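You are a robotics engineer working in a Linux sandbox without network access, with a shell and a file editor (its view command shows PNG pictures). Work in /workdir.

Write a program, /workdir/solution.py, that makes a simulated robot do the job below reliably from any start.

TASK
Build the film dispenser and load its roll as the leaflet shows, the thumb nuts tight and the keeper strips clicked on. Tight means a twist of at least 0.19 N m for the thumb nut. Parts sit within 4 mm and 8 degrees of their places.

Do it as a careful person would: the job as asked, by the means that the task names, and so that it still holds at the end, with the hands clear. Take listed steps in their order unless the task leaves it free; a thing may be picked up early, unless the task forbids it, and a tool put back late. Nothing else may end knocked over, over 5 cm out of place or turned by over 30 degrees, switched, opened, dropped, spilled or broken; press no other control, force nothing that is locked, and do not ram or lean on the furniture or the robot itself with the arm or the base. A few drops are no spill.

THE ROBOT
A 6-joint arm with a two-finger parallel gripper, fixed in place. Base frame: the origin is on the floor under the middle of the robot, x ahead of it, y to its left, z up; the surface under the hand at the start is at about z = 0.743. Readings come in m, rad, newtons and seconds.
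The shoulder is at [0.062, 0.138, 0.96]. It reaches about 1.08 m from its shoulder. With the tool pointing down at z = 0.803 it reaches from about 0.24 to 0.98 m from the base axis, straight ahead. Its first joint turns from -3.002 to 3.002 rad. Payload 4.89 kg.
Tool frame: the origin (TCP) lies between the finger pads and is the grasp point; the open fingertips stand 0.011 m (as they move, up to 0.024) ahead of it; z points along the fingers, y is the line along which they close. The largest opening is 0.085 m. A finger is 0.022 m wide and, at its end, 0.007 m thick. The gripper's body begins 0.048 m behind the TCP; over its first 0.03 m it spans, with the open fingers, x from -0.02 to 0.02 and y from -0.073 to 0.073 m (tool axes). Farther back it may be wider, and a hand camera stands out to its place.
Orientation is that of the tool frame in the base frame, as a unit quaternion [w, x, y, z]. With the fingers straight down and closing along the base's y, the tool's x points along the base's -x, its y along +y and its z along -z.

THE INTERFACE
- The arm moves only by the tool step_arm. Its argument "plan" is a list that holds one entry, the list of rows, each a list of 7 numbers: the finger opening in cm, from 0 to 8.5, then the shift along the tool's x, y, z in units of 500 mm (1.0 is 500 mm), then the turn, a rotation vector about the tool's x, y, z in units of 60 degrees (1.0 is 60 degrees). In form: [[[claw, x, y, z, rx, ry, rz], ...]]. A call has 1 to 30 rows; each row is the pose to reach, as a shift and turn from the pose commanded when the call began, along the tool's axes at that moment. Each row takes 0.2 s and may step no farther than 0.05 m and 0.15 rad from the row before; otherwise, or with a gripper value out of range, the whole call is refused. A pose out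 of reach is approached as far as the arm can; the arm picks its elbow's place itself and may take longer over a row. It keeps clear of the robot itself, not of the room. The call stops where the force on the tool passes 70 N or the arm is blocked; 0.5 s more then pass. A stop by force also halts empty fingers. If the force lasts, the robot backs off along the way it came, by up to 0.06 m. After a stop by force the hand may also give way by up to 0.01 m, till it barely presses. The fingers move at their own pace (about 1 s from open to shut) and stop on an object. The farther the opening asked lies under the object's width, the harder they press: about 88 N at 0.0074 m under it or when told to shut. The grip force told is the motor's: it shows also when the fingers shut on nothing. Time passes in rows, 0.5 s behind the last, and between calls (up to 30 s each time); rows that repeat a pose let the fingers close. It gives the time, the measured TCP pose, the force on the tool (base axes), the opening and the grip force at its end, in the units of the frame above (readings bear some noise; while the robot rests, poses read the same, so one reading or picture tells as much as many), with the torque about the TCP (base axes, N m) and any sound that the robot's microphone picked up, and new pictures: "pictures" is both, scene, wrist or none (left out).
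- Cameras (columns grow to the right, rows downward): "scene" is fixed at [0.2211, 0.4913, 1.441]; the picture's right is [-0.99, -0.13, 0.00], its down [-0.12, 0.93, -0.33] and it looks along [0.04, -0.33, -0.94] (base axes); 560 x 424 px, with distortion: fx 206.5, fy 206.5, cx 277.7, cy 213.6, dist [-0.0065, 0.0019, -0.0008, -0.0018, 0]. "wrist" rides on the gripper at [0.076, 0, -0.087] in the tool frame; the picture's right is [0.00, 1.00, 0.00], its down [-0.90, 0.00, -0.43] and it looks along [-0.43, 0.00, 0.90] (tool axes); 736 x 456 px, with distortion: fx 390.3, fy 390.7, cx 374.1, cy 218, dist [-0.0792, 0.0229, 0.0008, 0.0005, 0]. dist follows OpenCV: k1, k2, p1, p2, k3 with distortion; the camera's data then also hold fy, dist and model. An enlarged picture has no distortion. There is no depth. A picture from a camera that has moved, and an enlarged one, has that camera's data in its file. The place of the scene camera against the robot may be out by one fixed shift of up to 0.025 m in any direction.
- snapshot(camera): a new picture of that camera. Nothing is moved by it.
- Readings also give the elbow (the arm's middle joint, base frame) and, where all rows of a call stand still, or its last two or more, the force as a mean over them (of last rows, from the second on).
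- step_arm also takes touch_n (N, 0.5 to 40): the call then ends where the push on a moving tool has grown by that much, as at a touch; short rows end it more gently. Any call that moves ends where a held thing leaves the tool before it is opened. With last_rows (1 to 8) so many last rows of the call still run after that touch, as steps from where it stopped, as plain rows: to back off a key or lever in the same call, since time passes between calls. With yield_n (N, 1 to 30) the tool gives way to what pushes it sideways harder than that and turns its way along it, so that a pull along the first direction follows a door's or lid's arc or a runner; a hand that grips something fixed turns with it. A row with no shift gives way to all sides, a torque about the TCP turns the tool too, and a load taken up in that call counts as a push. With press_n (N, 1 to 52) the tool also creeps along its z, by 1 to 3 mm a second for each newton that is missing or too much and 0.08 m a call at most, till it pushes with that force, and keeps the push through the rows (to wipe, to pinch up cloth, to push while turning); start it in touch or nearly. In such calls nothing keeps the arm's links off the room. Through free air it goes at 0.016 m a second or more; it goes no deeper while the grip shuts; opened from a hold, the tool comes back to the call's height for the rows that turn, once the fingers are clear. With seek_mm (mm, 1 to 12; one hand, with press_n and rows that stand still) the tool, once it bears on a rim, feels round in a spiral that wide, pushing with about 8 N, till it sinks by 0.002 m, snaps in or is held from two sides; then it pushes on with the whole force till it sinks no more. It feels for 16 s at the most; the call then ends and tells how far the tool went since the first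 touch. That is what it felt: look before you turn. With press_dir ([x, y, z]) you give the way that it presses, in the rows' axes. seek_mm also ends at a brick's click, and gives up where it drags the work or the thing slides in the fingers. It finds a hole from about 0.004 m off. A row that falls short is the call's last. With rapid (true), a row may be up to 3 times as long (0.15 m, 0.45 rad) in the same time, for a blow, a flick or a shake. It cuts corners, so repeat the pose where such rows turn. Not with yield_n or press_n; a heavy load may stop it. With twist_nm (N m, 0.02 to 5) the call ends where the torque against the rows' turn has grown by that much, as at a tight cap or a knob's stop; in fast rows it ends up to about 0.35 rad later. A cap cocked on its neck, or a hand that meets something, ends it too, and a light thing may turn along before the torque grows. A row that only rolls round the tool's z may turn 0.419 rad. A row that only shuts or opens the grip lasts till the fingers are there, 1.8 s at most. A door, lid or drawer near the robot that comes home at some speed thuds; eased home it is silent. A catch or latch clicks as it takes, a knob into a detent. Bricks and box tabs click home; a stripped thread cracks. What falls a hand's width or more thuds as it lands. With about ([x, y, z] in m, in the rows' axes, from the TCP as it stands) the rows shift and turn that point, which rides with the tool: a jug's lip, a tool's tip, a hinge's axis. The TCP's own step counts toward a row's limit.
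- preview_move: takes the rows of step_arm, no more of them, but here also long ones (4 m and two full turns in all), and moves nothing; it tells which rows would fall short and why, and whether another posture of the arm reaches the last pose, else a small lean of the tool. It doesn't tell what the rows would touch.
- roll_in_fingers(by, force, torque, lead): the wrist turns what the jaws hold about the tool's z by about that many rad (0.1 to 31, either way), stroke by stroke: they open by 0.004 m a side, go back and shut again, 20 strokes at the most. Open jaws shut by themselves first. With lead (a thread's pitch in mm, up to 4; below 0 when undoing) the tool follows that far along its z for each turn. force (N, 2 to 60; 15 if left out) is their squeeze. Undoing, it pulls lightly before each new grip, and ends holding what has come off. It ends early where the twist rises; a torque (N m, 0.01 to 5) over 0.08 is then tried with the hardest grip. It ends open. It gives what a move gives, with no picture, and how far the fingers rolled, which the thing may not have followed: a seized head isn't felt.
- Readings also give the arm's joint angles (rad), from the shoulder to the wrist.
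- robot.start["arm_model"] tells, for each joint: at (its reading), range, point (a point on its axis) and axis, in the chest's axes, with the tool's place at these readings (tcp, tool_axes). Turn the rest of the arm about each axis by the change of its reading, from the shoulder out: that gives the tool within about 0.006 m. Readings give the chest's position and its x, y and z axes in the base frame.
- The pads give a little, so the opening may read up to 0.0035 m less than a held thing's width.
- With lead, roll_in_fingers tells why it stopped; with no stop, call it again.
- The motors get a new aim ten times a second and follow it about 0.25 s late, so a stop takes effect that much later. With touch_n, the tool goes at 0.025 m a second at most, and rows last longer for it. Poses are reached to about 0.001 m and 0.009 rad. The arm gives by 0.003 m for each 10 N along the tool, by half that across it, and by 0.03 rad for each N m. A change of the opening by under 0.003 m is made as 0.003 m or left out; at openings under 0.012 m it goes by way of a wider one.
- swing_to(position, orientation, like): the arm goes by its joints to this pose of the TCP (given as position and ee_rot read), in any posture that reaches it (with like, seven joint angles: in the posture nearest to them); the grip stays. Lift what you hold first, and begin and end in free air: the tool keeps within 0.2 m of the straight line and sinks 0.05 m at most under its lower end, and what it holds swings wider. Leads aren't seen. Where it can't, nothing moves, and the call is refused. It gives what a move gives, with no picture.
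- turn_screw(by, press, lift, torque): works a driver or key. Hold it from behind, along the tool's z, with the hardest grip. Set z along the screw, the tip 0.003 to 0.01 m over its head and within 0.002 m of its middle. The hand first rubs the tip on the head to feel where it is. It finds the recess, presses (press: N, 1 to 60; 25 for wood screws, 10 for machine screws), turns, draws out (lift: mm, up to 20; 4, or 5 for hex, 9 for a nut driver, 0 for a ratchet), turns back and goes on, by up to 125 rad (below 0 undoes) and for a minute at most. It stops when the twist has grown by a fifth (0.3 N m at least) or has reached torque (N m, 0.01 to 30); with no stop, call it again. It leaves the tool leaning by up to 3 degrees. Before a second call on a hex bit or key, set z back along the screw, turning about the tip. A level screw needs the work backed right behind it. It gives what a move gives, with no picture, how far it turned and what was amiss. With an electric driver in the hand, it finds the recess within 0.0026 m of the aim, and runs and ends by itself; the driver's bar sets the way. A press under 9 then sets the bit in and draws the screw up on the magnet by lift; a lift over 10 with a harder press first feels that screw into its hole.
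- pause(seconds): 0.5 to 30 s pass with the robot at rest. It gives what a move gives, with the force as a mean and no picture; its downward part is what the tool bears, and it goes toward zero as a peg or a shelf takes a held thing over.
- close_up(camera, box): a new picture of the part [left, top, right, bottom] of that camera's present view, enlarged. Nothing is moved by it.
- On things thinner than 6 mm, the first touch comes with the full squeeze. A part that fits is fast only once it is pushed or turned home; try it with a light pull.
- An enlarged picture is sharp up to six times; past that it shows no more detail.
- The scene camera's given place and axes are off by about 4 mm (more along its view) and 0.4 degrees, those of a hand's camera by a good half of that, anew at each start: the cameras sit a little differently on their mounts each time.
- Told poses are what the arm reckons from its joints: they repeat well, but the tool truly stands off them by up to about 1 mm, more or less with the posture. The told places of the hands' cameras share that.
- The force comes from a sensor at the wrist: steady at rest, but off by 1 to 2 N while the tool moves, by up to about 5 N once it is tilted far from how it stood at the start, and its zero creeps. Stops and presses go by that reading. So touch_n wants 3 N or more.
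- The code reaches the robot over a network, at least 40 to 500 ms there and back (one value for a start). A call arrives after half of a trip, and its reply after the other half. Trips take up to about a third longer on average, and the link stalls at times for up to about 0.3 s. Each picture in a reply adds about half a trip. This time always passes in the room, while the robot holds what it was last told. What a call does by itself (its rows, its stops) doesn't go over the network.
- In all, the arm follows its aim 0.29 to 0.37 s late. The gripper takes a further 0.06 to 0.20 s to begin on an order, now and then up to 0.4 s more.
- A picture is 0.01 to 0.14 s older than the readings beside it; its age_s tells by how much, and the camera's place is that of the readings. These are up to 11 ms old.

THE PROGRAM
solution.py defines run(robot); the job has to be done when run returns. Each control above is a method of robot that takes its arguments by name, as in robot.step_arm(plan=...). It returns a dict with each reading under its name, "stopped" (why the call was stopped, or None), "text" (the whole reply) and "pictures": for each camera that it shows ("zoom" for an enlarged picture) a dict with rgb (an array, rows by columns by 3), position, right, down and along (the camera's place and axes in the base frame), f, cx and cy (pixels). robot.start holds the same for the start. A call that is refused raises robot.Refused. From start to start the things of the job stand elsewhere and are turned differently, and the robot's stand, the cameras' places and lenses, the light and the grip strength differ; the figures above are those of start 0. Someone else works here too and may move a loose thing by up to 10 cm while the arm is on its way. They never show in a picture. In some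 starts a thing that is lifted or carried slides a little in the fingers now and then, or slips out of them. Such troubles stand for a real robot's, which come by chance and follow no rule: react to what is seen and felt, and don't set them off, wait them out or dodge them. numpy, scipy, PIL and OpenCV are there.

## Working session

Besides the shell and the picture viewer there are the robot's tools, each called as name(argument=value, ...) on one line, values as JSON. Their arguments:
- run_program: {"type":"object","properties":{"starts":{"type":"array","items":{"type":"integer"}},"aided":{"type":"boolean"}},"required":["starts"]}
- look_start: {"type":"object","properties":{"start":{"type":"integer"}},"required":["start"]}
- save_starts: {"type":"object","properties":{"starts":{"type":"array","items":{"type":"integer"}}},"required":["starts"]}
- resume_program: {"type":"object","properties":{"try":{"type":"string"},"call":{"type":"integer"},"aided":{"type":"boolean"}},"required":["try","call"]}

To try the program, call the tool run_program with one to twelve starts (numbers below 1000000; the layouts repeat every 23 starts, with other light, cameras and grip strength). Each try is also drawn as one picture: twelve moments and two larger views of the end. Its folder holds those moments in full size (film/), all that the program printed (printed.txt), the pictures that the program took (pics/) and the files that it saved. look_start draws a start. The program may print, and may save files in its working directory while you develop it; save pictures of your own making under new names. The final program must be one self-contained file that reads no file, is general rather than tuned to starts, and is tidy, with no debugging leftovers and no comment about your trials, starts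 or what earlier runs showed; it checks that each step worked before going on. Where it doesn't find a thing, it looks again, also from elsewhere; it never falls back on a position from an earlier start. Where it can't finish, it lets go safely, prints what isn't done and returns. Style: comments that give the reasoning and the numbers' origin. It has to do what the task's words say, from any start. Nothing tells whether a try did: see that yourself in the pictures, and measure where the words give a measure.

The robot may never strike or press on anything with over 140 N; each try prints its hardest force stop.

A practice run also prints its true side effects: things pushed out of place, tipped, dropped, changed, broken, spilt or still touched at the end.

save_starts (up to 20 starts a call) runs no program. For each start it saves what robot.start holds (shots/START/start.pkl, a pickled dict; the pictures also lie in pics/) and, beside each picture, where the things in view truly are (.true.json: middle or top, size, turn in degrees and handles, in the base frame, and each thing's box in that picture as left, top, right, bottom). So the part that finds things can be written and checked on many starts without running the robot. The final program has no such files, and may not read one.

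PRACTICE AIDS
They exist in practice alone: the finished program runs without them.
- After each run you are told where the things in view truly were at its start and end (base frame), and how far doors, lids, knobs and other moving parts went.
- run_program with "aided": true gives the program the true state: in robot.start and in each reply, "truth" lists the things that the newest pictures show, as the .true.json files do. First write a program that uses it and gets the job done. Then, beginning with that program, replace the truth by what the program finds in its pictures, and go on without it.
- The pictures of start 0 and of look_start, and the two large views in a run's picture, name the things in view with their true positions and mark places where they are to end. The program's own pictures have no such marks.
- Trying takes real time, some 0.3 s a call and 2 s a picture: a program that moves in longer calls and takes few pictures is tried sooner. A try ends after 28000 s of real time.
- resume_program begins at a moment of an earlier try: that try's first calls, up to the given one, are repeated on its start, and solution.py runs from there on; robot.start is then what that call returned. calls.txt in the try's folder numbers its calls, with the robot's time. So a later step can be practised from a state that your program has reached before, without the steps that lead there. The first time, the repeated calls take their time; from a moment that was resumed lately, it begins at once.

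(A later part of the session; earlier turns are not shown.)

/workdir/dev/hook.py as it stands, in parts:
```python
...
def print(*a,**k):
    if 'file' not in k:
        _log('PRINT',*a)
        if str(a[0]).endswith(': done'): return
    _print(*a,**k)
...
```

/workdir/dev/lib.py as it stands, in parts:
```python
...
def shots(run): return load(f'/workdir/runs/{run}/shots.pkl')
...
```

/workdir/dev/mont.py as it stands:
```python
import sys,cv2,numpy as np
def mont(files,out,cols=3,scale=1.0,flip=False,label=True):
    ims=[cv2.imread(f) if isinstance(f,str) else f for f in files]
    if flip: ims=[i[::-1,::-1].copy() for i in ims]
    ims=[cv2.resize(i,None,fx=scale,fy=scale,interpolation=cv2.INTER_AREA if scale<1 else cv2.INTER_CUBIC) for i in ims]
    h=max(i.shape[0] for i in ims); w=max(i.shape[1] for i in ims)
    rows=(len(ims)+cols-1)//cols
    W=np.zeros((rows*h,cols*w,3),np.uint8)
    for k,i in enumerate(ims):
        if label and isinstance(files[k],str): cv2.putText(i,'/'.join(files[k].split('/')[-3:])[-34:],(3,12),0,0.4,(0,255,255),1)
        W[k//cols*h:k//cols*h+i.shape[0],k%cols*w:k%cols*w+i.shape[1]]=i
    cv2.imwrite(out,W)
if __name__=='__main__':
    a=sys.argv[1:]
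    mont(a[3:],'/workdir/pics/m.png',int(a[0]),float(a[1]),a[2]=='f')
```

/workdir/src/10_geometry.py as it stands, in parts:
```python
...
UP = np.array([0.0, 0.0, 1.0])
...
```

run_program(starts=[311,312,314,315,317,318,319,320,321], aided=true)

```text
start 311: the program ran to its end; ended at 1445 s after 710 calls; force stops 0; side effects: none; picture: runs/043_start311/film.png
truly, at the start (base frame, m): dispenser base middle [0.683, 0.222, 0.756], turned -49.0 degrees; side cheek middle [0.556, 0.463, 0.762], turned -56.0 degrees; side cheek middle [0.462, 0.56, 0.762], turned -66.0 degrees; cradle roller middle [0.888, 0.029, 0.761], turned -50.0 degrees; guide bar middle [0.715, -0.011, 0.747], turned 136.0 degrees; cradle roller middle [0.932, 0.066, 0.761], turned -50.0 degrees; guide bar middle [0.848, -0.005, 0.756], turned -50.0 degrees; narrow film roll middle [0.972, 0.224, 0.762], turned 28.0 degrees; dish post middle [0.398, 0.676, 0.759], turned 137.0 degrees; cup dish middle [0.257, 0.513, 0.752], turned 113.0 degrees; thumb nut middle [0.354, 0.314, 0.749], turned -160.0 degrees; thumb nut middle [0.425, 0.44, 0.749], turned 156.0 degrees; thumb nut middle [0.468, 0.321, 0.749], turned -49.0 degrees; thumb nut middle [0.313, 0.343, 0.749], turned 20.0 degrees; keeper strip middle [0.472, 0.21, 0.747], turned -129.0 degrees; keeper strip middle [0.626, 0.039, 0.747], turned 14.0 degrees
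truly, at the end (base frame, m): dispenser base middle [0.682, 0.221, 0.756], turned -49.0 degrees; side cheek middle [0.637, 0.33, 0.772], turned 131.0 degrees; side cheek middle [0.782, 0.16, 0.772], turned -49.0 degrees; cradle roller middle [0.725, 0.258, 0.775], turned -49.0 degrees; guide bar middle [0.747, 0.276, 0.781], turned 131.0 degrees; cradle roller middle [0.695, 0.232, 0.775], turned -49.0 degrees; guide bar middle [0.673, 0.212, 0.781], turned -49.0 degrees; narrow film roll middle [0.71, 0.244, 0.8], turned -49.0 degrees; dish post middle [0.631, 0.176, 0.769], turned 88.0 degrees; cup dish middle [0.63, 0.177, 0.792], turned 65.0 degrees; thumb nut middle [0.651, 0.361, 0.764], turned -21.0 degrees; thumb nut middle [0.816, 0.171, 0.764], turned -91.0 degrees; thumb nut middle [0.768, 0.129, 0.764], turned 62.0 degrees; thumb nut middle [0.603, 0.319, 0.764], turned 147.0 degrees; keeper strip middle [0.654, 0.31, 0.795], turned -49.0 degrees; keeper strip middle [0.765, 0.18, 0.795], turned 131.0 degrees
The dispenser is built and loaded.
calls 710 clock 1444.6 wall 1324 cpu 118

start 312: the program ran to its end; ended at 1184 s after 531 calls; force stops 0; side effects: none; picture: runs/043_start312/film.png
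truly, at the start (base frame, m): dispenser base middle [0.61, -0.298, 0.761], turned -128.0 degrees; side cheek middle [0.786, -0.144, 0.768], turned -129.0 degrees; side cheek middle [0.96, -0.1, 0.768], turned 156.0 degrees; cradle roller middle [0.543, -0.74, 0.762], turned 129.0 degrees; guide bar middle [0.384, -0.501, 0.763], turned -139.0 degrees; cradle roller middle [0.282, -0.41, 0.757], turned -120.0 degrees; guide bar middle [0.416, -0.538, 0.763], turned -139.0 degrees; narrow film roll middle [0.657, -0.492, 0.767], turned -123.0 degrees; dish post middle [0.89, 0.022, 0.764], turned 67.0 degrees; cup dish middle [0.7, -0.035, 0.757], turned 5.0 degrees; thumb nut middle [0.765, 0.059, 0.755], turned 52.0 degrees; thumb nut middle [0.961, 0.047, 0.755], turned -33.0 degrees; thumb nut middle [0.885, -0.035, 0.755], turned -89.0 degrees; thumb nut middle [0.832, 0.08, 0.755], turned -173.0 degrees; keeper strip middle [0.566, -0.096, 0.752], turned -43.0 degrees; keeper strip middle [0.456, -0.248, 0.752], turned -39.0 degrees
truly, at the end (base frame, m): dispenser base middle [0.608, -0.297, 0.761], turned -129.0 degrees; side cheek middle [0.707, -0.233, 0.778], turned 51.0 degrees; side cheek middle [0.567, -0.408, 0.778], turned -129.0 degrees; cradle roller middle [0.543, -0.74, 0.762], turned 129.0 degrees; guide bar middle [0.384, -0.501, 0.763], turned -139.0 degrees; cradle roller middle [0.229, -0.473, 0.757], turned -121.0 degrees; guide bar middle [0.416, -0.538, 0.763], turned -139.0 degrees; narrow film roll middle [0.657, -0.492, 0.767], turned -123.0 degrees; dish post middle [0.89, 0.022, 0.764], turned 67.0 degrees; cup dish middle [0.7, -0.035, 0.757], turned 5.0 degrees; thumb nut middle [0.582, -0.439, 0.769], turned -127.0 degrees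; thumb nut middle [0.74, -0.242, 0.769], turned -148.0 degrees; keeper strip middle [0.566, -0.096, 0.752], turned -43.0 degrees; keeper strip middle [0.456, -0.248, 0.752], turned -39.0 degrees; roller rest middle [0.466, -0.595, 0.754], turned -139.0 degrees
rear roller: the roller has been moved
rear roller: no place to look from
rear roller: no place to look from
rear roller: no place to look from
rear roller: no place to look from
rear roller: no place to look from
rear roller: no place to look from
rear roller: no place to look from
rear roller: no place to look from
rear roller: no place to look from
rear roller: giving up
Not done: rear roller, front roller, rear bar, front bar, left keeper, right keeper, film roll, post, dish
calls 531 clock 1183.8 wall 1078 cpu 83

start 314: the program ran to its end; ended at 1975 s after 919 calls; force stops 0; side effects: none; picture: runs/043_start314/film.png
truly, at the start (base frame, m): dispenser base middle [0.574, 0.412, 0.755], turned -44.0 degrees; side cheek middle [0.453, 0.63, 0.762], turned 126.0 degrees; side cheek middle [0.331, 0.759, 0.762], turned 167.0 degrees; cradle roller middle [0.793, 0.218, 0.762], turned -47.0 degrees; guide bar middle [0.636, 0.157, 0.746], turned -41.0 degrees; cradle roller middle [0.834, 0.257, 0.762], turned -47.0 degrees; guide bar middle [0.765, 0.132, 0.756], turned 121.0 degrees; narrow film roll middle [1.004, 0.268, 0.762], turned 100.0 degrees; dish post middle [0.233, 0.549, 0.758], turned 2.0 degrees; cup dish middle [0.231, 0.651, 0.751], turned -54.0 degrees; thumb nut middle [0.643, 0.566, 0.748], turned 10.0 degrees; thumb nut middle [0.325, 0.567, 0.748], turned -50.0 degrees; thumb nut middle [0.434, 0.728, 0.748], turned 67.0 degrees; thumb nut middle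 [0.275, 0.464, 0.748], turned -3.0 degrees; keeper strip middle [0.455, 0.297, 0.746], turned -107.0 degrees; keeper strip middle [0.597, 0.143, 0.746], turned 44.0 degrees
truly, at the end (base frame, m): dispenser base middle [0.577, 0.416, 0.755], turned -44.0 degrees; side cheek middle [0.518, 0.528, 0.773], turned 136.0 degrees; side cheek middle [0.691, 0.361, 0.773], turned -45.0 degrees; guide bar middle [0.569, 0.407, 0.782], turned 136.0 degrees; cradle roller middle [0.59, 0.429, 0.776], turned -44.0 degrees; guide bar middle [0.642, 0.482, 0.782], turned 136.0 degrees; narrow film roll middle [0.605, 0.445, 0.803], turned 136.0 degrees; dish post middle [0.527, 0.364, 0.769], turned -26.0 degrees; cup dish middle [0.527, 0.363, 0.794], turned -83.0 degrees; thumb nut middle [0.53, 0.563, 0.764], turned 103.0 degrees; thumb nut middle [0.678, 0.326, 0.764], turned -63.0 degrees; thumb nut middle [0.725, 0.375, 0.764], turned 116.0 degrees; thumb nut middle [0.483, 0.514, 0.764], turned 76.0 degrees; keeper strip middle [0.538, 0.509, 0.798], turned -43.0 degrees; keeper strip middle [0.671, 0.381, 0.798], turned 135.0 degrees; leaflet middle [0.725, 0.721, 0.878], turned -41.0 degrees
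right cheek: the cheek has been moved
rear right nut: it could not be lined up
front bar: it didn't go into its place
front bar: it didn't go into its place
front bar: it didn't go into its place
front bar: it didn't go into its place
front bar: it didn't go into its place
The dispenser is built and loaded.
calls 919 clock 1974.7 wall 1672 cpu 181

start 315: the program ran to its end; ended at 1307 s after 724 calls; force stops 0; side effects: none; picture: runs/043_start315/film.png
truly, at the start (base frame, m): dispenser base middle [0.699, 0.414, 0.749], turned -42.0 degrees; side cheek middle [0.578, 0.642, 0.756], turned 148.0 degrees; side cheek middle [0.446, 0.743, 0.756], turned -157.0 degrees; cradle roller middle [0.941, 0.163, 0.756], turned -53.0 degrees; guide bar middle [0.848, 0.083, 0.751], turned -65.0 degrees; cradle roller middle [0.99, 0.199, 0.756], turned -53.0 degrees; guide bar middle [0.895, 0.128, 0.75], turned -53.0 degrees; narrow film roll middle [1.093, 0.183, 0.765], turned -54.0 degrees; cup dish middle [0.482, 0.501, 0.745], turned 87.0 degrees; thumb nut middle [0.726, 0.638, 0.742], turned -142.0 degrees; thumb nut middle [0.288, 0.603, 0.742], turned 8.0 degrees; thumb nut middle [0.358, 0.598, 0.742], turned -7.0 degrees; keeper strip middle [0.518, 0.358, 0.74], turned 46.0 degrees; keeper strip middle [0.678, 0.233, 0.74], turned 55.0 degrees
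truly, at the end (base frame, m): dispenser base middle [0.707, 0.416, 0.749], turned -43.0 degrees; side cheek middle [0.647, 0.521, 0.766], turned 138.0 degrees; side cheek middle [0.817, 0.366, 0.766], turned -43.0 degrees; cradle roller middle [0.746, 0.458, 0.769], turned -42.0 degrees; guide bar middle [0.698, 0.406, 0.775], turned 138.0 degrees; cradle roller middle [0.719, 0.429, 0.769], turned -42.0 degrees; guide bar middle [0.767, 0.48, 0.775], turned -42.0 degrees; narrow film roll middle [0.733, 0.443, 0.795], turned -42.0 degrees; dish post middle [0.659, 0.364, 0.762], turned 154.0 degrees; cup dish middle [0.659, 0.363, 0.786], turned 59.0 degrees; thumb nut middle [0.805, 0.331, 0.758], turned 0.0 degrees; thumb nut middle [0.85, 0.379, 0.758], turned 85.0 degrees; thumb nut middle [0.659, 0.555, 0.758], turned 171.0 degrees; thumb nut middle [0.614, 0.507, 0.758], turned 156.0 degrees; keeper strip middle [0.797, 0.384, 0.79], turned 137.0 degrees; keeper strip middle [0.667, 0.503, 0.79], turned 137.0 degrees
rear bar: the bar slipped out of the fingers
The dispenser is built and loaded.
calls 724 clock 1306.9 wall 1213 cpu 132

start 317: the program ran to its end; ended at 1679 s after 783 calls; force stops 0; side effects: none; picture: runs/043_start317/film.png
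truly, at the start (base frame, m): dispenser base middle [0.717, 0.339, 0.759], turned -42.0 degrees; side cheek middle [0.579, 0.585, 0.766], turned -124.0 degrees; side cheek middle [0.501, 0.737, 0.766], turned -166.0 degrees; cradle roller middle [0.916, 0.113, 0.765], turned -40.0 degrees; guide bar middle [0.702, 0.131, 0.75], turned -40.0 degrees; cradle roller middle [0.95, 0.154, 0.765], turned -40.0 degrees; guide bar middle [0.978, 0.304, 0.75], turned -41.0 degrees; narrow film roll middle [0.991, 0.203, 0.775], turned -40.0 degrees; dish post middle [0.321, 0.508, 0.762], turned -71.0 degrees; cup dish middle [0.377, 0.439, 0.755], turned 110.0 degrees; thumb nut middle [0.299, 0.467, 0.753], turned -46.0 degrees; thumb nut middle [0.541, 0.436, 0.753], turned 52.0 degrees; thumb nut middle [0.376, 0.584, 0.753], turned -49.0 degrees; thumb nut middle [0.252, 0.635, 0.753], turned 142.0 degrees; keeper strip middle [0.546, 0.265, 0.75], turned 53.0 degrees; keeper strip middle [0.703, 0.076, 0.75], turned -127.0 degrees
truly, at the end (base frame, m): dispenser base middle [0.722, 0.34, 0.759], turned -43.0 degrees; side cheek middle [0.83, 0.29, 0.776], turned -43.0 degrees; side cheek middle [0.664, 0.445, 0.776], turned 137.0 degrees; cradle roller middle [0.761, 0.382, 0.779], turned -43.0 degrees; guide bar middle [0.714, 0.33, 0.785], turned 137.0 degrees; cradle roller middle [0.734, 0.352, 0.779], turned -43.0 degrees; guide bar middle [0.782, 0.404, 0.785], turned -43.0 degrees; narrow film roll middle [0.748, 0.367, 0.804], turned -43.0 degrees; dish post middle [0.675, 0.289, 0.772], turned -99.0 degrees; cup dish middle [0.675, 0.289, 0.796], turned 82.0 degrees; thumb nut middle [0.862, 0.304, 0.768], turned -176.0 degrees; thumb nut middle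 [0.675, 0.477, 0.768], turned -57.0 degrees; thumb nut middle [0.818, 0.257, 0.768], turned 160.0 degrees; thumb nut middle [0.632, 0.43, 0.768], turned 11.0 degrees; keeper strip middle [0.811, 0.308, 0.799], turned 137.0 degrees; keeper strip middle [0.683, 0.426, 0.799], turned -43.0 degrees
rear bar: the bar has been moved
front bar: the bar is not where it seemed to be
right keeper: the keeper slipped out of the fingers
The dispenser is built and loaded.
calls 783 clock 1678.7 wall 1437 cpu 155

start 318: the program ran to its end; ended at 1384 s after 702 calls; force stops 0; side effects: none; picture: runs/043_start318/film.png
truly, at the start (base frame, m): dispenser base middle [0.665, 0.316, 0.751], turned -50.0 degrees; side cheek middle [0.559, 0.553, 0.758], turned 145.0 degrees; side cheek middle [0.313, 0.577, 0.758], turned -67.0 degrees; cradle roller middle [0.685, 0.021, 0.746], turned -67.0 degrees; guide bar middle [0.777, 0.005, 0.75], turned -44.0 degrees; cradle roller middle [0.962, 0.106, 0.756], turned 140.0 degrees; guide bar middle [0.81, 0.04, 0.75], turned -44.0 degrees; narrow film roll middle [1.05, 0.162, 0.757], turned -82.0 degrees; dish post middle [0.407, 0.712, 0.754], turned -116.0 degrees; cup dish middle [0.37, 0.345, 0.746], turned 29.0 degrees; thumb nut middle [0.629, 0.664, 0.743], turned 145.0 degrees; thumb nut middle [0.23, 0.497, 0.743], turned 79.0 degrees; thumb nut middle [0.564, 0.178, 0.743], turned -150.0 degrees; thumb nut middle [0.297, 0.441, 0.743], turned -143.0 degrees; keeper strip middle [0.49, 0.261, 0.74], turned 39.0 degrees; keeper strip middle [0.622, 0.07, 0.74], turned 32.0 degrees
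truly, at the end (base frame, m): dispenser base middle [0.664, 0.316, 0.751], turned -50.0 degrees; side cheek middle [0.614, 0.442, 0.77], turned 130.0 degrees; side cheek middle [0.779, 0.245, 0.77], turned -50.0 degrees; cradle roller middle [0.715, 0.358, 0.773], turned 130.0 degrees; guide bar middle [0.654, 0.307, 0.78], turned -50.0 degrees; cradle roller middle [0.679, 0.328, 0.773], turned 130.0 degrees; guide bar middle [0.741, 0.379, 0.78], turned -50.0 degrees; narrow film roll middle [0.696, 0.344, 0.802], turned 130.0 degrees; dish post middle [0.604, 0.266, 0.766], turned -165.0 degrees; cup dish middle [0.603, 0.266, 0.793], turned 9.0 degrees; thumb nut middle [0.817, 0.255, 0.76], turned -157.0 degrees; thumb nut middle [0.575, 0.431, 0.76], turned 131.0 degrees; thumb nut middle [0.761, 0.208, 0.76], turned -60.0 degrees; thumb nut middle [0.631, 0.478, 0.76], turned -72.0 degrees; keeper strip middle [0.76, 0.268, 0.796], turned 130.0 degrees; keeper strip middle [0.633, 0.419, 0.796], turned 130.0 degrees
front right nut: the nut has been moved
The dispenser is built and loaded.
calls 702 clock 1383.8 wall 1256 cpu 137

start 319: the program ran to its end; ended at 1382 s after 691 calls; force stops 0; side effects: none; picture: runs/043_start319/film.png
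truly, at the start (base frame, m): dispenser base middle [0.65, 0.324, 0.763], turned -53.0 degrees; side cheek middle [0.541, 0.517, 0.77], turned 129.0 degrees; side cheek middle [0.423, 0.575, 0.77], turned 140.0 degrees; cradle roller middle [0.847, 0.116, 0.769], turned -56.0 degrees; guide bar middle [0.768, 0.064, 0.764], turned -56.0 degrees; cradle roller middle [0.892, 0.146, 0.769], turned -56.0 degrees; guide bar middle [0.758, -0.049, 0.754], turned -59.0 degrees; narrow film roll middle [1.057, 0.195, 0.769], turned 93.0 degrees; dish post middle [0.654, 0.65, 0.766], turned 36.0 degrees; cup dish middle [0.37, 0.343, 0.759], turned 11.0 degrees; thumb nut middle [0.326, 0.438, 0.757], turned 17.0 degrees; thumb nut middle [0.409, 0.463, 0.757], turned 121.0 degrees; thumb nut middle [0.553, 0.626, 0.757], turned 130.0 degrees; thumb nut middle [0.334, 0.504, 0.757], turned 96.0 degrees; keeper strip middle [0.502, 0.229, 0.754], turned 56.0 degrees; keeper strip middle [0.646, 0.102, 0.754], turned 44.0 degrees
truly, at the end (base frame, m): dispenser base middle [0.649, 0.323, 0.763], turned -53.0 degrees; side cheek middle [0.609, 0.438, 0.781], turned 128.0 degrees; side cheek middle [0.75, 0.254, 0.781], turned -53.0 degrees; guide bar middle [0.64, 0.314, 0.789], turned -52.0 degrees; cradle roller middle [0.664, 0.332, 0.783], turned -52.0 degrees; guide bar middle [0.721, 0.377, 0.789], turned -52.0 degrees; narrow film roll middle [0.68, 0.346, 0.809], turned -52.0 degrees; dish post middle [0.593, 0.28, 0.777], turned -47.0 degrees; cup dish middle [0.593, 0.28, 0.801], turned -12.0 degrees; thumb nut middle [0.626, 0.469, 0.772], turned -117.0 degrees; thumb nut middle [0.732, 0.223, 0.772], turned -72.0 degrees; thumb nut middle [0.574, 0.43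, 0.772], turned -30.0 degrees; thumb nut middle [0.784, 0.263, 0.772], turned -73.0 degrees; keeper strip middle [0.734, 0.275, 0.804], turned 127.0 degrees; keeper strip middle [0.625, 0.416, 0.804], turned 128.0 degrees; leaflet middle [0.893, 0.527, 0.877], turned -39.0 degrees
The dispenser is built and loaded.
calls 691 clock 1382.1 wall 1266 cpu 122

start 320: the program ran to its end; ended at 1483 s after 734 calls; force stops 0; side effects: none; picture: runs/043_start320/film.png
truly, at the start (base frame, m): dispenser base middle [0.668, 0.4, 0.751], turned -42.0 degrees; side cheek middle [0.573, 0.654, 0.758], turned -35.0 degrees; side cheek middle [0.469, 0.779, 0.758], turned 121.0 degrees; cradle roller middle [0.865, 0.209, 0.757], turned -38.0 degrees; guide bar middle [0.798, 0.124, 0.752], turned -38.0 degrees; cradle roller middle [0.903, 0.257, 0.757], turned -38.0 degrees; guide bar middle [0.788, 0.099, 0.749], turned 148.0 degrees; narrow film roll middle [1.083, 0.302, 0.757], turned -107.0 degrees; dish post middle [0.403, 0.69, 0.754], turned 94.0 degrees; cup dish middle [0.33, 0.46, 0.748], turned -74.0 degrees; thumb nut middle [0.314, 0.682, 0.745], turned 100.0 degrees; thumb nut middle [0.508, 0.562, 0.745], turned -88.0 degrees; thumb nut middle [0.347, 0.62, 0.745], turned 74.0 degrees; thumb nut middle [0.243, 0.675, 0.745], turned -159.0 degrees; keeper strip middle [0.446, 0.383, 0.742], turned -114.0 degrees; keeper strip middle [0.636, 0.194, 0.742], turned 49.0 degrees
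truly, at the end (base frame, m): dispenser base middle [0.668, 0.401, 0.751], turned -42.0 degrees; side cheek middle [0.608, 0.505, 0.769], turned 138.0 degrees; side cheek middle [0.777, 0.352, 0.769], turned -42.0 degrees; cradle roller middle [0.707, 0.444, 0.771], turned -42.0 degrees; guide bar middle [0.659, 0.391, 0.777], turned -42.0 degrees; cradle roller middle [0.679, 0.413, 0.771], turned -42.0 degrees; guide bar middle [0.726, 0.467, 0.777], turned -42.0 degrees; narrow film roll middle [0.694, 0.427, 0.797], turned 138.0 degrees; dish post middle [0.621, 0.349, 0.765], turned 52.0 degrees; cup dish middle [0.621, 0.349, 0.789], turned -101.0 degrees; thumb nut middle [0.618, 0.538, 0.76], turned 82.0 degrees; thumb nut middle [0.81, 0.366, 0.76], turned -105.0 degrees; thumb nut middle [0.767, 0.318, 0.76], turned 37.0 degrees; thumb nut middle [0.575, 0.49, 0.76], turned -179.0 degrees; keeper strip middle [0.758, 0.37, 0.792], turned -42.0 degrees; keeper strip middle [0.628, 0.488, 0.792], turned 138.0 degrees
The dispenser is built and loaded.
calls 734 clock 1483.0 wall 1351 cpu 128

start 321: the program ran to its end; ended at 1736 s after 720 calls; force stops 0; side effects: none; picture: runs/043_start321/film.png
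truly, at the start (base frame, m): dispenser base middle [0.62, 0.316, 0.753], turned -55.0 degrees; side cheek middle [0.434, 0.494, 0.76], turned 134.0 degrees; side cheek middle [0.453, 0.684, 0.76], turned -26.0 degrees; cradle roller middle [0.657, 0.017, 0.749], turned -39.0 degrees; guide bar middle [0.748, 0.024, 0.755], turned -43.0 degrees; cradle roller middle [0.864, 0.149, 0.76], turned -43.0 degrees; guide bar middle [0.783, 0.061, 0.755], turned -43.0 degrees; narrow film roll middle [0.944, 0.244, 0.764], turned -121.0 degrees; dish post middle [0.353, 0.385, 0.756], turned 161.0 degrees; cup dish middle [0.198, 0.534, 0.75], turned -119.0 degrees; thumb nut middle [0.248, 0.448, 0.747], turned -113.0 degrees; thumb nut middle [0.314, 0.438, 0.747], turned -170.0 degrees; thumb nut middle [0.281, 0.728, 0.747], turned -122.0 degrees; thumb nut middle [0.364, 0.598, 0.747], turned -167.0 degrees; keeper strip middle [0.396, 0.268, 0.744], turned 46.0 degrees; keeper strip middle [0.584, 0.119, 0.744], turned 44.0 degrees
truly, at the end (base frame, m): dispenser base middle [0.619, 0.316, 0.753], turned -55.0 degrees; side cheek middle [0.583, 0.434, 0.771], turned 125.0 degrees; side cheek middle [0.718, 0.242, 0.771], turned -55.0 degrees; cradle roller middle [0.668, 0.351, 0.774], turned -55.0 degrees; guide bar middle [0.609, 0.308, 0.78], turned -55.0 degrees; cradle roller middle [0.633, 0.326, 0.774], turned -55.0 degrees; guide bar middle [0.693, 0.368, 0.78], turned -55.0 degrees; narrow film roll middle [0.651, 0.338, 0.8], turned 125.0 degrees; dish post middle [0.56, 0.275, 0.767], turned 150.0 degrees; cup dish middle [0.56, 0.275, 0.792], turned -159.0 degrees; thumb nut middle [0.754, 0.249, 0.762], turned 26.0 degrees; thumb nut middle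 [0.601, 0.466, 0.762], turned 12.0 degrees; thumb nut middle [0.547, 0.427, 0.762], turned 42.0 degrees; thumb nut middle [0.699, 0.211, 0.762], turned -36.0 degrees; keeper strip middle [0.703, 0.265, 0.795], turned 125.0 degrees; keeper strip middle [0.598, 0.412, 0.795], turned 125.0 degrees
front bar: it didn't go into its place
The dispenser is built and loaded.
calls 720 clock 1735.8 wall 1429 cpu 131
```

```bash
cd /workdir; tail -32 runs/043_start312/log.txt | head -22 | cut -c1-200; grep -n "rear bar: done" runs/043_start314/log.txt; awk '/rear bar: done/{f=1} f' runs/043_start314/log.txt | head -64 | cut -c1-190
```

```text
[505 1137s]  grip roller [ 282.1 -410.6  757.2] r 0.47 cost 0.1 fits 1 lean 0 roll 0.8 open+18 t 0.2
[508 1146s]   fit last_look roller 0.10/0.14 n 480 [-0.1  1.6  0.   0.   0.  -6.1] err [51.6 63.1  0.2] tilt 6 pic [508, 508]
[508 1146s] PRINT rear roller: the roller has been moved
[511 1151s]  grip roller [ 228.8 -471.2  764.4] r 0.50 cost 0.1 fits 1 lean 0 roll 0.6 open+18 t 0.2
[511 1151s]  grip roller [ 542.8 -740.6  763.3] r 0.88 cost 1.1 fits 1 lean 14 roll 2.8 open+18 t 0.6
[514 1158s] PRINT rear roller: no place to look from
[514 1158s]  grip roller [ 228.8 -471.2  764.4] r 0.50 cost 0.1 fits 1 lean 0 roll 0.6 open+18 t 0.2
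[514 1158s]  grip roller [ 542.8 -740.6  763.3] r 0.88 cost 1.1 fits 1 lean 14 roll 2.8 open+18 t 0.6
[516 1161s] PRINT rear roller: no place to look from
[516 1161s]  grip roller [ 228.8 -471.2  764.4] r 0.50 cost 0.1 fits 1 lean 0 roll 0.6 open+18 t 0.2
[516 1161s]  grip roller [ 542.8 -740.6  763.3] r 0.88 cost 1.1 fits 1 lean 14 roll 2.8 open+18 t 0.6
[518 1164s] PRINT rear roller: no place to look from
[518 1164s]  grip roller [ 228.8 -471.2  764.4] r 0.50 cost 0.1 fits 1 lean 0 roll 0.6 open+18 t 0.2
[518 1164s]  grip roller [ 542.8 -740.6  763.3] r 0.88 cost 1.1 fits 1 lean 14 roll 2.8 open+18 t 0.5
[520 1167s] PRINT rear roller: no place to look from
[520 1167s]  grip roller [ 228.8 -471.2  764.4] r 0.50 cost 0.1 fits 1 lean 0 roll 0.6 open+18 t 0.2
[520 1167s]  grip roller [ 542.8 -740.6  763.3] r 0.88 cost 1.1 fits 1 lean 14 roll 2.8 open+18 t 0.6
[522 1170s] PRINT rear roller: no place to look from
[522 1170s]  grip roller [ 228.8 -471.2  764.4] r 0.50 cost 0.1 fits 1 lean 0 roll 0.6 open+18 t 0.2
[522 1170s]  grip roller [ 542.8 -740.6  763.3] r 0.88 cost 1.1 fits 1 lean 14 roll 2.8 open+18 t 0.6
[524 1173s] PRINT rear roller: no place to look from
[524 1173s]  grip roller [ 228.8 -471.2  764.4] r 0.50 cost 0.1 fits 1 lean 0 roll 0.6 open+18 t 0.2
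365:[529 1181s] PRINT rear bar: done
[529 1181s] PRINT rear bar: done
[529 1181s]  grip bar [633.8 157.  749.2] r 0.59 cost 0.4 fits 1 lean 0 roll -2.4 open+18 t 0.3
[534 1191s]   fit fit_closely bar 0.86/0.87 n 462 [ -0.3   0.6   1.3   0.  -12.5   5.9] err [-1.2  0.2  0.5] tilt 0 pic [532, 532]
[534 1191s]   ends bar 0.57/0.59 142 0.0 err [-1.2  0.2  0.5] tilt 0
[534 1191s]   fit fit_closely bar 0.86/0.87 n 460 [ 0.   0.   0.   0.  -0.2  0. ] err [-1.2  0.2  0.5] tilt 0 pic [532, 532]
[534 1191s]   fit fit_closely bar 0.85/0.87 n 462 [ 0.  -0.1  0.7  0.   0.  -0.7] err [-1.2  0.3  0.1] tilt 0 pic [532, 532]
[534 1191s]  grip bar [634.8 157.3 746.1] r 0.60 cost 0.7 fits 1 lean 0 roll -2.4 open+11 t 0.3
[538 1204s]   fit last_look bar 0.87/0.91 n 456 [-0.5  0.3  0.   0.   0.  -1.2] err [-1.1 -0.2  0.1] tilt 0 pic [538, 538]
[540 1208s]    step_arm {'touch_n': 6} [654.7 139.8 767.4] F [0.1 1.1 0.1] Mz 0.02 w 0.0234 0.1 []
[550 1228s]   fit locate_held bar 0.77/0.93 n 217 [ 0.3 -0.  -0.9 -0.  -8.9  0.9] err [ 0.  -0.4  0.7] tilt 1 pic [550]
[550 1228s]   fit locate_held bar 0.79/0.92 n 198 [  0.4  -0.1  -2.5  -0.1 -50.2   2.2] err [-0.1 -0.4  3.4] tilt 1 pic [550]
[550 1228s]   ends bar 0.65/0.78 60 0.0 err [ 0.  -0.4  0.7] tilt 1
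[550 1228s]   fit locate_base base 0.60/0.90 n 773 [0.2 1.3 0.  0.  0.  3.1] err [0.7 0.1 1.7] tilt 0 pic [550]
[553 1234s]    step_arm {'touch_n': 4.5} [548.8 420.4 814.8] F [ 0.5  1.1 -1.9] Mz 0.03 w 0.0129 53.0 ['stopped in row 6: the force on the tool changed by as much as was asked; the commanded
[553 1234s]  lower short 13.1
[556 1238s]   fit locate_held bar 0.74/0.92 n 216 [ 0.6  0.2 -0.5 -0.  -9.1  0.1] err [-0.4  0.3  2. ] tilt 1 pic [556]
[556 1238s]   fit locate_held bar 0.75/0.86 n 196 [  1.6   0.2  -1.7  -0.1 -53.7   1.5] err [-1.2  0.9  4.3] tilt 1 pic [556]
[556 1238s]   ends bar 0.62/0.75 60 0.0 err [-0.4  0.3  2. ] tilt 1
[556 1238s]   fit locate_base base 0.60/0.91 n 771 [-0.2  0.1  0.   0.   0.   0.6] err [0.6 0.3 1.7] tilt 0 pic [556]
[558 1243s]    step_arm {'touch_n': 4.5} [549.3 420.3 815.9] F [-0.1  0.6 -1.2] Mz 0.01 w 0.0129 53.2 ['stopped in row 6: the force on the tool changed by as much as was asked; the commanded
[558 1243s]  lower short 14.8
[561 1246s]   fit locate_held bar 0.75/0.91 n 211 [-0.3 -0.3 -0.3  0.  -8.2 -0.3] err [-0.2 -0.2  2. ] tilt 0 pic [561]
[561 1246s]   fit locate_held bar 0.78/0.91 n 192 [ -0.3  -0.3  -1.2  -0.  -43.1   0.5] err [-0.2 -0.3  3.7] tilt 0 pic [561]
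[561 1246s]   ends bar 0.63/0.72 60 0.0 err [-0.2 -0.2  2. ] tilt 0
[561 1246s]   fit locate_base base 0.60/0.89 n 786 [ 0.1 -0.2  0.   0.   0.   0.2] err [0.6 0.1 1.7] tilt 0 pic [561]
[566 1256s]    step_arm {'touch_n': 4.5} [549.4 419.9 815.2] F [-0.5  0.3 -1.5] Mz 0.01 w 0.0129 53.0 ['stopped in row 6: the force on the tool changed by as much as was asked; the commanded
[566 1256s]  lower short 14.4
[567 1257s] PRINT front bar: it didn't go into its place
[569 1267s]    step_arm {'touch_n': 4.5} [365.1 499.7 767.1] F [ 0.6  0.8 -1.1] Mz 0.02 w 0.0129 53.3 ['stopped in row 11: the force on the tool changed by as much as was asked; the commande
[569 1267s]  lower short 2.1
[571 1270s]  grip bar [377.5 520.8 745.5] r 0.61 cost 0.0 fits 1 lean 0 roll -0.3 open+18 t 0.2
[576 1277s]   fit fit_closely bar 0.82/0.86 n 474 [-0.   0.5  2.3  0.   4.7 -3.9] err [ 0.1 -1.   1.7] tilt 0 pic [574, 574]
[576 1277s]   ends bar 0.53/0.55 146 0.0 err [ 0.1 -1.   1.7] tilt 0
[576 1277s]   fit fit_closely bar 0.82/0.86 n 474 [-0.  0.  0.  0.  0. -0.] err [ 0.1 -1.   1.7] tilt 0 pic [574, 574]
[576 1277s]   fit fit_closely bar 0.80/0.87 n 472 [-0.1 -0.1  1.2  0.   0.   0.7] err [ 0.1 -1.1  0.7] tilt 0 pic [574, 574]
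[576 1277s]  grip bar [377.1 520.9 746.7] r 0.61 cost 0.0 fits 1 lean 0 roll -0.3 open+18 t 0.2
[579 1284s]   fit last_look bar 0.76/0.88 n 456 [ 0.1 -0.2  0.   0.   0.   0.2] err [ 0.3 -1.1  0.7] tilt 0 pic [579, 579]
[584 1293s]    step_arm {'touch_n': 6} [364.2 499.  768. ] F [ 0.   0.5 -0.4] Mz 0.02 w 0.0308 0.1 []
[589 1304s]   fit locate_held bar 0.76/0.89 n 217 [ 1.2 -0.1 -0.5  0.  -9.1  1.1] err [-1.6  0.9  2.3] tilt 0 pic [589]
[589 1304s]   fit locate_held bar 0.75/0.85 n 199 [  1.3  -0.2  -1.5  -0.  -46.5   2.2] err [-1.7  0.9  4.3] tilt 0 pic [589]
[589 1304s]   ends bar 0.58/0.63 60 0.0 err [-1.6  0.9  2.3] tilt 0
[589 1304s]   fit locate_base base 0.60/0.91 n 767 [0.2 0.1 0.  0.  0.  0.1] err [0.8 0.1 1.7] tilt 0 pic [589]
[591 1309s]    step_arm {'touch_n': 4.5} [549.6 419.9 819.9] F [-2.8  1.3 -1.2] Mz -0.12 w 0.0129 53.3 ['stopped in row 5: the force on the tool changed by as much as was asked; the commande
[591 1309s]  lower short 17.8
[594 1312s]   fit locate_held bar 0.75/0.88 n 214 [ 0.1  0.1 -0.3 -0.  -9.5  1.2] err [-1.8  0.5  1.4] tilt 0 pic [594]
[594 1312s]   fit locate_held bar 0.74/0.84 n 193 [  0.2   0.1  -1.2  -0.2 -49.4   2.4] err [-1.8  0.5  3.3] tilt 0 pic [594]
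[594 1312s]   ends bar 0.62/0.63 60 0.0 err [-1.8  0.5  1.4] tilt 0
[594 1312s]   fit locate_base base 0.61/0.90 n 779 [-0.2 -0.2  0.   0.   0.   0.6] err [0.6 0.1 1.7] tilt 0 pic [594]
[596 1317s]    step_arm {'touch_n': 4.5} [549.6 420.  820. ] F [-0.1  1.  -1.5] Mz 0.04 w 0.0129 53.6 ['stopped in row 5: the force on the tool changed by as much as was asked; the commanded
[596 1317s]  lower short 18.2
[599 1320s]   fit locate_held bar 0.76/0.87 n 217 [ 0.5  0.4 -0.3 -0.  -9.3  1.4] err [-1.9  0.8  1.9] tilt 1 pic [599]
[599 1320s]   fit locate_held bar 0.76/0.85 n 195 [  0.5   0.4  -1.3  -0.2 -52.6   2.6] err [-2.   0.8  3.9] tilt 1 pic [599]
[599 1320s]   ends bar 0.58/0.62 60 0.0 err [-1.9  0.8  1.9] tilt 1
[599 1320s]   fit locate_base base 0.61/0.86 n 777 [ 0.   0.4  0.   0.   0.  -0.1] err [0.9 0.4 1.7] tilt 0 pic [599]
[604 1329s]    step_arm {'touch_n': 4.5} [550.2 418.  821.2] F [-0.5  0.4 -0.7] Mz -0.05 w 0.0129 52.9 ['stopped in row 4: the force on the tool changed by as much as was asked; the commande
[604 1329s]  lower short 19.8
[605 1330s] PRINT front bar: it didn't go into its place
[607 1340s]    step_arm {'touch_n': 4.5} [366.5 500.  767.8] F [-0.2  0.1 -0.4] Mz 0.03 w 0.0129 52.9 ['stopped in row 12: the force on the tool changed by as much as was asked; the commande
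[607 1340s]  lower short 2.3
[609 1343s]  grip bar [378.  520.5 745.5] r 0.61 cost 0.0 fits 1 lean 0 roll -0.3 open+18 t 0.2
[614 1350s]   fit fit_closely bar 0.82/0.86 n 474 [1.1 0.4 1.9 0.  2.7 0.6] err [-0.8 -0.4  1.4] tilt 0 pic [612, 612]
[614 1350s]   ends bar 0.53/0.55 146 0.0 err [-0.8 -0.4  1.4] tilt 0
[614 1350s]   fit fit_closely bar 0.82/0.86 n 474 [-0.  0.  0.  0.  0.  0.] err [-0.8 -0.4  1.4] tilt 0 pic [612, 612]
[614 1350s]   fit fit_closely bar 0.79/0.86 n 474 [-0.  -0.1  1.1  0.   0.   0.2] err [-0.7 -0.4  0.5] tilt 0 pic [612, 612]
```

```bash
cd /workdir; cat dev/t9.py; python3 dev/mont.py 2 1 f runs/043_start314/o0589.jpg runs/043_start314/o0550.jpg; grep -n -B4 -A1 "lower short 1[0-9]" runs/043_start321/log.txt | cut -c1-170 | head -24
```

```text
exec(open('/workdir/dev/lib.py').read())
run=sys.argv[1]; kind=sys.argv[2]; ims=[]
for n in map(int,sys.argv[3:]):
    p=shot(run,n); T=truths(run,n,kind); c=min((p.project(np.array(t['centre'])) for t in T),key=lambda c:length(c-(368,150)))
    w,h=(130,70) if kind not in('nut','post') else (52,28)
    im=cv2.getRectSubPix(p.rgb[:,:,::-1].copy(),(2*w,2*h),tuple(map(float,c))); ims.append(cv2.resize(im,(650,350),interpolation=cv2.INTER_CUBIC))
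if len(ims)%2: ims.append(ims[0]*0)
cv2.imwrite('/workdir/pics/m.png',np.vstack([np.hstack(ims[i:i+2]) for i in range(0,len(ims),2)]))
339-[494 1264s]   fit locate_held bar 0.90/0.93 n 201 [ -0.3   0.1  -2.8  -0.1 -21.2   2.7] err [0.4 0.1 2.2] tilt 28 pic [494]
340-[494 1264s]   ends bar 0.64/0.72 58 0.0 err [0.4 0.1 0.1] tilt 28
341-[494 1264s]   fit locate_base base 0.69/0.94 n 743 [0.6 0.3 0.  0.  0.  1.5] err [0.9 0.4 2.4] tilt 0 pic [494]
342-[499 1274s]    step_arm {'touch_n': 4.5} [595.6 327.9 813. ] F [ 1.  -0.5 -1. ] Mz 0.01 w 0.0125 27.1 ['stopped in row 6: the force on the tool changed by as much as 
343:[499 1274s]  lower short 13.4
344-[504 1280s]   fit locate_held bar 0.87/0.92 n 205 [-0.  -0.2 -0.6  0.  -4.2  1.4] err [0.5 0.1 0.5] tilt 28 pic [504]
345-[504 1280s]   fit locate_held bar 0.86/0.91 n 199 [ -0.   -0.2  -1.6  -0.  -18.1   1.6] err [0.5 0.  1.8] tilt 28 pic [504]
346-[504 1280s]   ends bar 0.66/0.78 58 0.0 err [0.5 0.1 0.5] tilt 28
347-[504 1280s]   fit locate_base base 0.68/0.95 n 742 [ 0.2 -0.   0.   0.   0.   0.4] err [1.  0.2 2.4] tilt 0 pic [504]
348-[507 1288s]    step_arm {'touch_n': 4.5} [595.9 327.3 812.8] F [ 0.1 -0.8 -0.8] Mz 0.04 w 0.0125 26.5 ['stopped in row 6: the force on the tool changed by as much as 
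349:[507 1288s]  lower short 13.8
350-[512 1294s]   fit locate_held bar 0.81/0.91 n 199 [ 0.1 -0.2 -0.5  0.  -2.6 -0.1] err [-0.7 -0.3  1. ] tilt 28 pic [512]
351-[512 1294s]   fit locate_held bar 0.81/0.88 n 197 [  1.   -0.2  -1.2   0.  -18.    0.1] err [-1.3  0.4  2. ] tilt 28 pic [512]
352-[512 1294s]   ends bar 0.55/0.71 58 0.7 err [-1.1  0.3  1. ] tilt 28
353-[512 1294s]   fit locate_base base 0.69/0.95 n 743 [-0.3 -0.2  0.   0.   0.  -0.5] err [0.7 0.3 2.4] tilt 0 pic [512]
354-[515 1301s]    step_arm {'touch_n': 4.5} [595.7 327.4 813.3] F [ 0.8 -0.6 -1.3] Mz -0.02 w 0.0125 26.9 ['stopped in row 6: the force on the tool changed by as much as
355:[515 1301s]  lower short 14.7
356-[516 1303s] PRINT front bar: it didn't go into its place
```

View /workdir/pics/m.png

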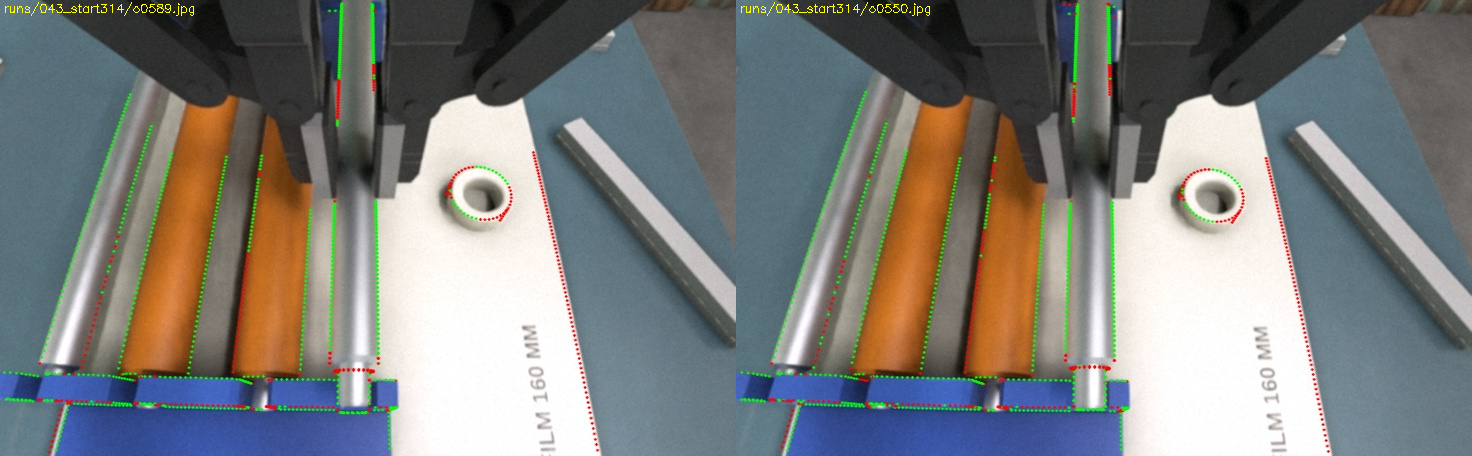

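```bash
cd /workdir; cat > dev/m6.py <<'E'
# rod placements: relative error along / across, short
exec(open('/workdir/dev/lib.py').read())
import re
rows=[]
for f in sorted(sum((glob.glob(p+'/log.txt') for p in sys.argv[2:]),[])):
    run=f.split('/')[1]; L=open(f).read().split('\n'); e=b=None
    for l in L:
        m=re.match(r'\[(\d+) .*ends (bar|roller) .*err \[(.*?)\]',l)
        if m: e=(int(m[1]),m[2],np.array(m[3].split(),float))
        m=re.match(r'\[(\d+) .*locate_base .*err \[(.*?)\]',l)
        if m: b=(int(m[1]),np.array(m[2].split(),float))
        m=re.match(r'\[(\d+) .*lower short (\S+)',l)
        if m and e and b and e[0]==b[0] and shots(run)[e[0]]['held']:
            s=shots(run)[e[0]]; x=s['base'][1][:3,0]; x=x*np.sign(x@s['tool'][:3,0]); d=e[2]-b[1]
            rows.append((e[1],d@x,d@np.cross(UP,x),float(m[2])))
            if float(m[2])>9 or abs(d@x)>float(sys.argv[1]): print(run,e[0],e[1],'along %.1f across %.1f short %.1f'%rows[-1][1:])
            e=None
    shots.cache_clear()
for k in('bar','roller'):
    r=np.array([x[1:] for x in rows if x[0]==k]); print(k,len(r),r.mean(0),r.std(0),np.median(r,0))
E
python3 dev/m6.py 1.5 'runs/034*' 'runs/036*' 'runs/042*' 'runs/043*'
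```

```text
034_start231 633 roller along -0.7 across 0.0 short 20.8
034_start231 638 roller along -0.6 across 0.0 short 20.7
034_start232 564 bar along 15.3 across 0.0 short 17.4
034_start232 572 bar along 16.7 across 0.3 short 17.3
034_start232 582 bar along 15.3 across 0.2 short 17.6
034_start235 516 bar along 2.0 across -0.6 short 2.9
034_start235 581 bar along 2.0 across 0.4 short 1.8
036_start242 687 bar along 1.6 across 1.0 short 1.3
036_start243 450 roller along -2.4 across -0.1 short 0.3
036_start243 565 bar along -1.9 across -0.2 short 0.5
043_start314 550 bar along 0.2 across 0.8 short 13.1
043_start314 556 bar along 0.7 across 0.7 short 14.8
043_start314 561 bar along 0.4 across 0.8 short 14.4
043_start314 589 bar along 2.3 across 1.1 short 17.8
043_start314 594 bar along 2.0 across 1.4 short 18.2
043_start314 599 bar along 2.3 across 1.6 short 19.8
043_start314 624 bar along 1.3 across 1.1 short 16.9
043_start314 629 bar along 0.9 across 1.2 short 16.5
043_start314 637 bar along -0.0 across 0.8 short 15.3
043_start314 660 bar along 0.7 across 1.1 short 14.8
043_start314 667 bar along 0.5 across 1.0 short 16.2
043_start314 672 bar along 0.4 across 1.3 short 16.1
043_start314 700 bar along 1.4 across 0.9 short 15.9
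043_start314 708 bar along 1.7 across 1.0 short 17.4
043_start314 713 bar along 2.7 across 1.2 short 16.9
043_start314 740 bar along 0.7 across 0.8 short 17.2
043_start315 514 bar along 2.4 across -0.7 short 6.9
043_start317 587 bar along 1.6 across 0.2 short 2.3
043_start321 494 bar along 0.0 across 0.6 short 13.4
043_start321 504 bar along 0.2 across 0.5 short 13.8
043_start321 512 bar along 1.0 across 1.5 short 14.7
bar 82 [1.172 0.344 6.061] [2.959 0.667 6.302] [0.557 0.387 2.25 ]
roller 59 [-0.126 -0.023  2.454] [0.634 0.479 3.547] [-0.163  0.005  1.7  ]
```

```bash
cd /workdir; grep -n "^55[1-4]\b\|^59[01]\b" runs/043_start314/calls.txt | cut -c1-200; cat > solution.py <<'E'
import numpy as np
from scipy.spatial.transform import Rotation
def run(robot):
    s=robot.start; w,x,y,z=s['ee_rot']; R=Rotation.from_quat([x,y,z,w]).as_matrix()
    print(s['position'],s['force'],s['moment'],s['width'])
    op=(s['width']-0.0076)*100
    robot.snapshot(camera='wrist')
    for o in (dict(press_n=4),dict(press_n=8,seek_mm=3)):
        r=robot.step_arm(plan=[[[op,0,0,0,0,0,0]]*8],press_dir=(-R[2]).tolist(),pictures='wrist',**o)
        print(r['clock'],r['position'],r['force'],r['moment'],r['stopped'],[l for l in r['text'].split('\n') if 'mm' in l or 'seek' in l or 'felt' in l])
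        print([(t['centre'],t['yaw'],t['foot_top_z']) for t in r['truth'] if t['name'] in('guide bar','side cheek')])
E
```

```text
551:551 1231.0 s step_arm
552:552 1232.4 s step_arm
553:553 1234.5 s step_arm
554:554 1236.1 s step_arm
590:590 1306.8 s step_arm
591:591 1308.6 s step_arm
```

resume_program(try="043_start314", call=558, aided=true)

```text
start 314: the program ran to its end; ended at 1250 s after 3 calls; force stops 0; side effects: fd bar is still touched; picture: runs/044_start314/film.png
truly, at the start (base frame, m): dispenser base middle [0.574, 0.412, 0.755], turned -44.0 degrees; side cheek middle [0.453, 0.63, 0.762], turned 126.0 degrees; side cheek middle [0.331, 0.759, 0.762], turned 167.0 degrees; cradle roller middle [0.793, 0.218, 0.762], turned -47.0 degrees; guide bar middle [0.636, 0.157, 0.746], turned -41.0 degrees; cradle roller middle [0.834, 0.257, 0.762], turned -47.0 degrees; guide bar middle [0.765, 0.132, 0.756], turned 121.0 degrees; narrow film roll middle [1.004, 0.268, 0.762], turned 100.0 degrees; dish post middle [0.233, 0.549, 0.758], turned 2.0 degrees; cup dish middle [0.231, 0.651, 0.751], turned -54.0 degrees; thumb nut middle [0.643, 0.566, 0.748], turned 10.0 degrees; thumb nut middle [0.325, 0.567, 0.748], turned -50.0 degrees; thumb nut middle [0.434, 0.728, 0.748], turned 67.0 degrees; thumb nut middle [0.275, 0.464, 0.748], turned -3.0 degrees; keeper strip middle [0.455, 0.297, 0.746], turned -107.0 degrees; keeper strip middle [0.597, 0.143, 0.746], turned 44.0 degrees
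truly, at the end (base frame, m): dispenser base middle [0.576, 0.413, 0.755], turned -44.0 degrees; side cheek middle [0.516, 0.525, 0.773], turned 136.0 degrees; side cheek middle [0.69, 0.358, 0.773], turned -45.0 degrees; cradle roller middle [0.618, 0.457, 0.776], turned -44.0 degrees; guide bar middle [0.566, 0.404, 0.782], turned 136.0 degrees; cradle roller middle [0.589, 0.427, 0.776], turned -44.0 degrees; guide bar middle [0.641, 0.479, 0.782], turned 136.0 degrees; narrow film roll middle [1.004, 0.268, 0.762], turned 100.0 degrees; dish post middle [0.233, 0.549, 0.758], turned 2.0 degrees; cup dish middle [0.231, 0.651, 0.751], turned -54.0 degrees; thumb nut middle [0.528, 0.56, 0.764], turned 103.0 degrees; thumb nut middle [0.481, 0.51, 0.764], turned 76.0 degrees; keeper strip middle [0.455, 0.297, 0.746], turned -107.0 degrees; keeper strip middle [0.597, 0.143, 0.746], turned 44.0 degrees; roller rest middle [0.807, 0.231, 0.747], turned -47.0 degrees; leaflet middle [0.725, 0.721, 0.878], turned -41.0 degrees
[0.5493, 0.4203, 0.8159] [-0.1, 0.6, -1.2] [-0.09, -0.01, 0.01] 0.0129
1246.1 [0.5492, 0.4204, 0.8139] [-4.1, 1.9, 2.4] [-0.48, -0.3, -0.01] None []
[([0.516, 0.525, 0.773], 136.0, [0.75, 0.796]), ([0.69, 0.358, 0.773], -45.0, [0.75, 0.796]), ([0.567, 0.404, 0.793], 136.0, [0.785, 0.801]), ([0.641, 0.479, 0.782], 136.0, [0.776, 0.789])]
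1249.5 [0.5487, 0.4201, 0.8034] [0.5, 0.7, 0.7] [-0.09, 0.15, -0.01] stopped in row 8: it sank and bears again, or is held from two sides; the commanded pose is now the measured one ['stopped in row 8: it sank and bears again, or is held from two sides; the commanded pose is now the measured one']
[([0.516, 0.525, 0.773], 136.0, [0.75, 0.796]), ([0.69, 0.358, 0.773], -45.0, [0.75, 0.796]), ([0.566, 0.404, 0.782], 136.0, [0.776, 0.789]), ([0.641, 0.479, 0.782], 136.0, [0.776, 0.789])]
```

```bash
cd /workdir; sed -i 's/for o in (dict(press_n=4),dict(press_n=8,seek_mm=3)):/for o in (dict(press_n=8,seek_mm=3),dict(press_n=5)):/; s/,\[l for l in r\[.text.\].*$/)/; s/in(.guide bar.,.side cheek.)/=="guide bar"/' solution.py; cat solution.py | tail -4
```

```text
    for o in (dict(press_n=8,seek_mm=3),dict(press_n=5)):
        r=robot.step_arm(plan=[[[op,0,0,0,0,0,0]]*8],press_dir=(-R[2]).tolist(),pictures='wrist',**o)
        print(r['clock'],r['position'],r['force'],r['moment'],r['stopped'])
        print([(t['centre'],t['yaw'],t['foot_top_z']) for t in r['truth'] if t['name'] =="guide bar"])
```

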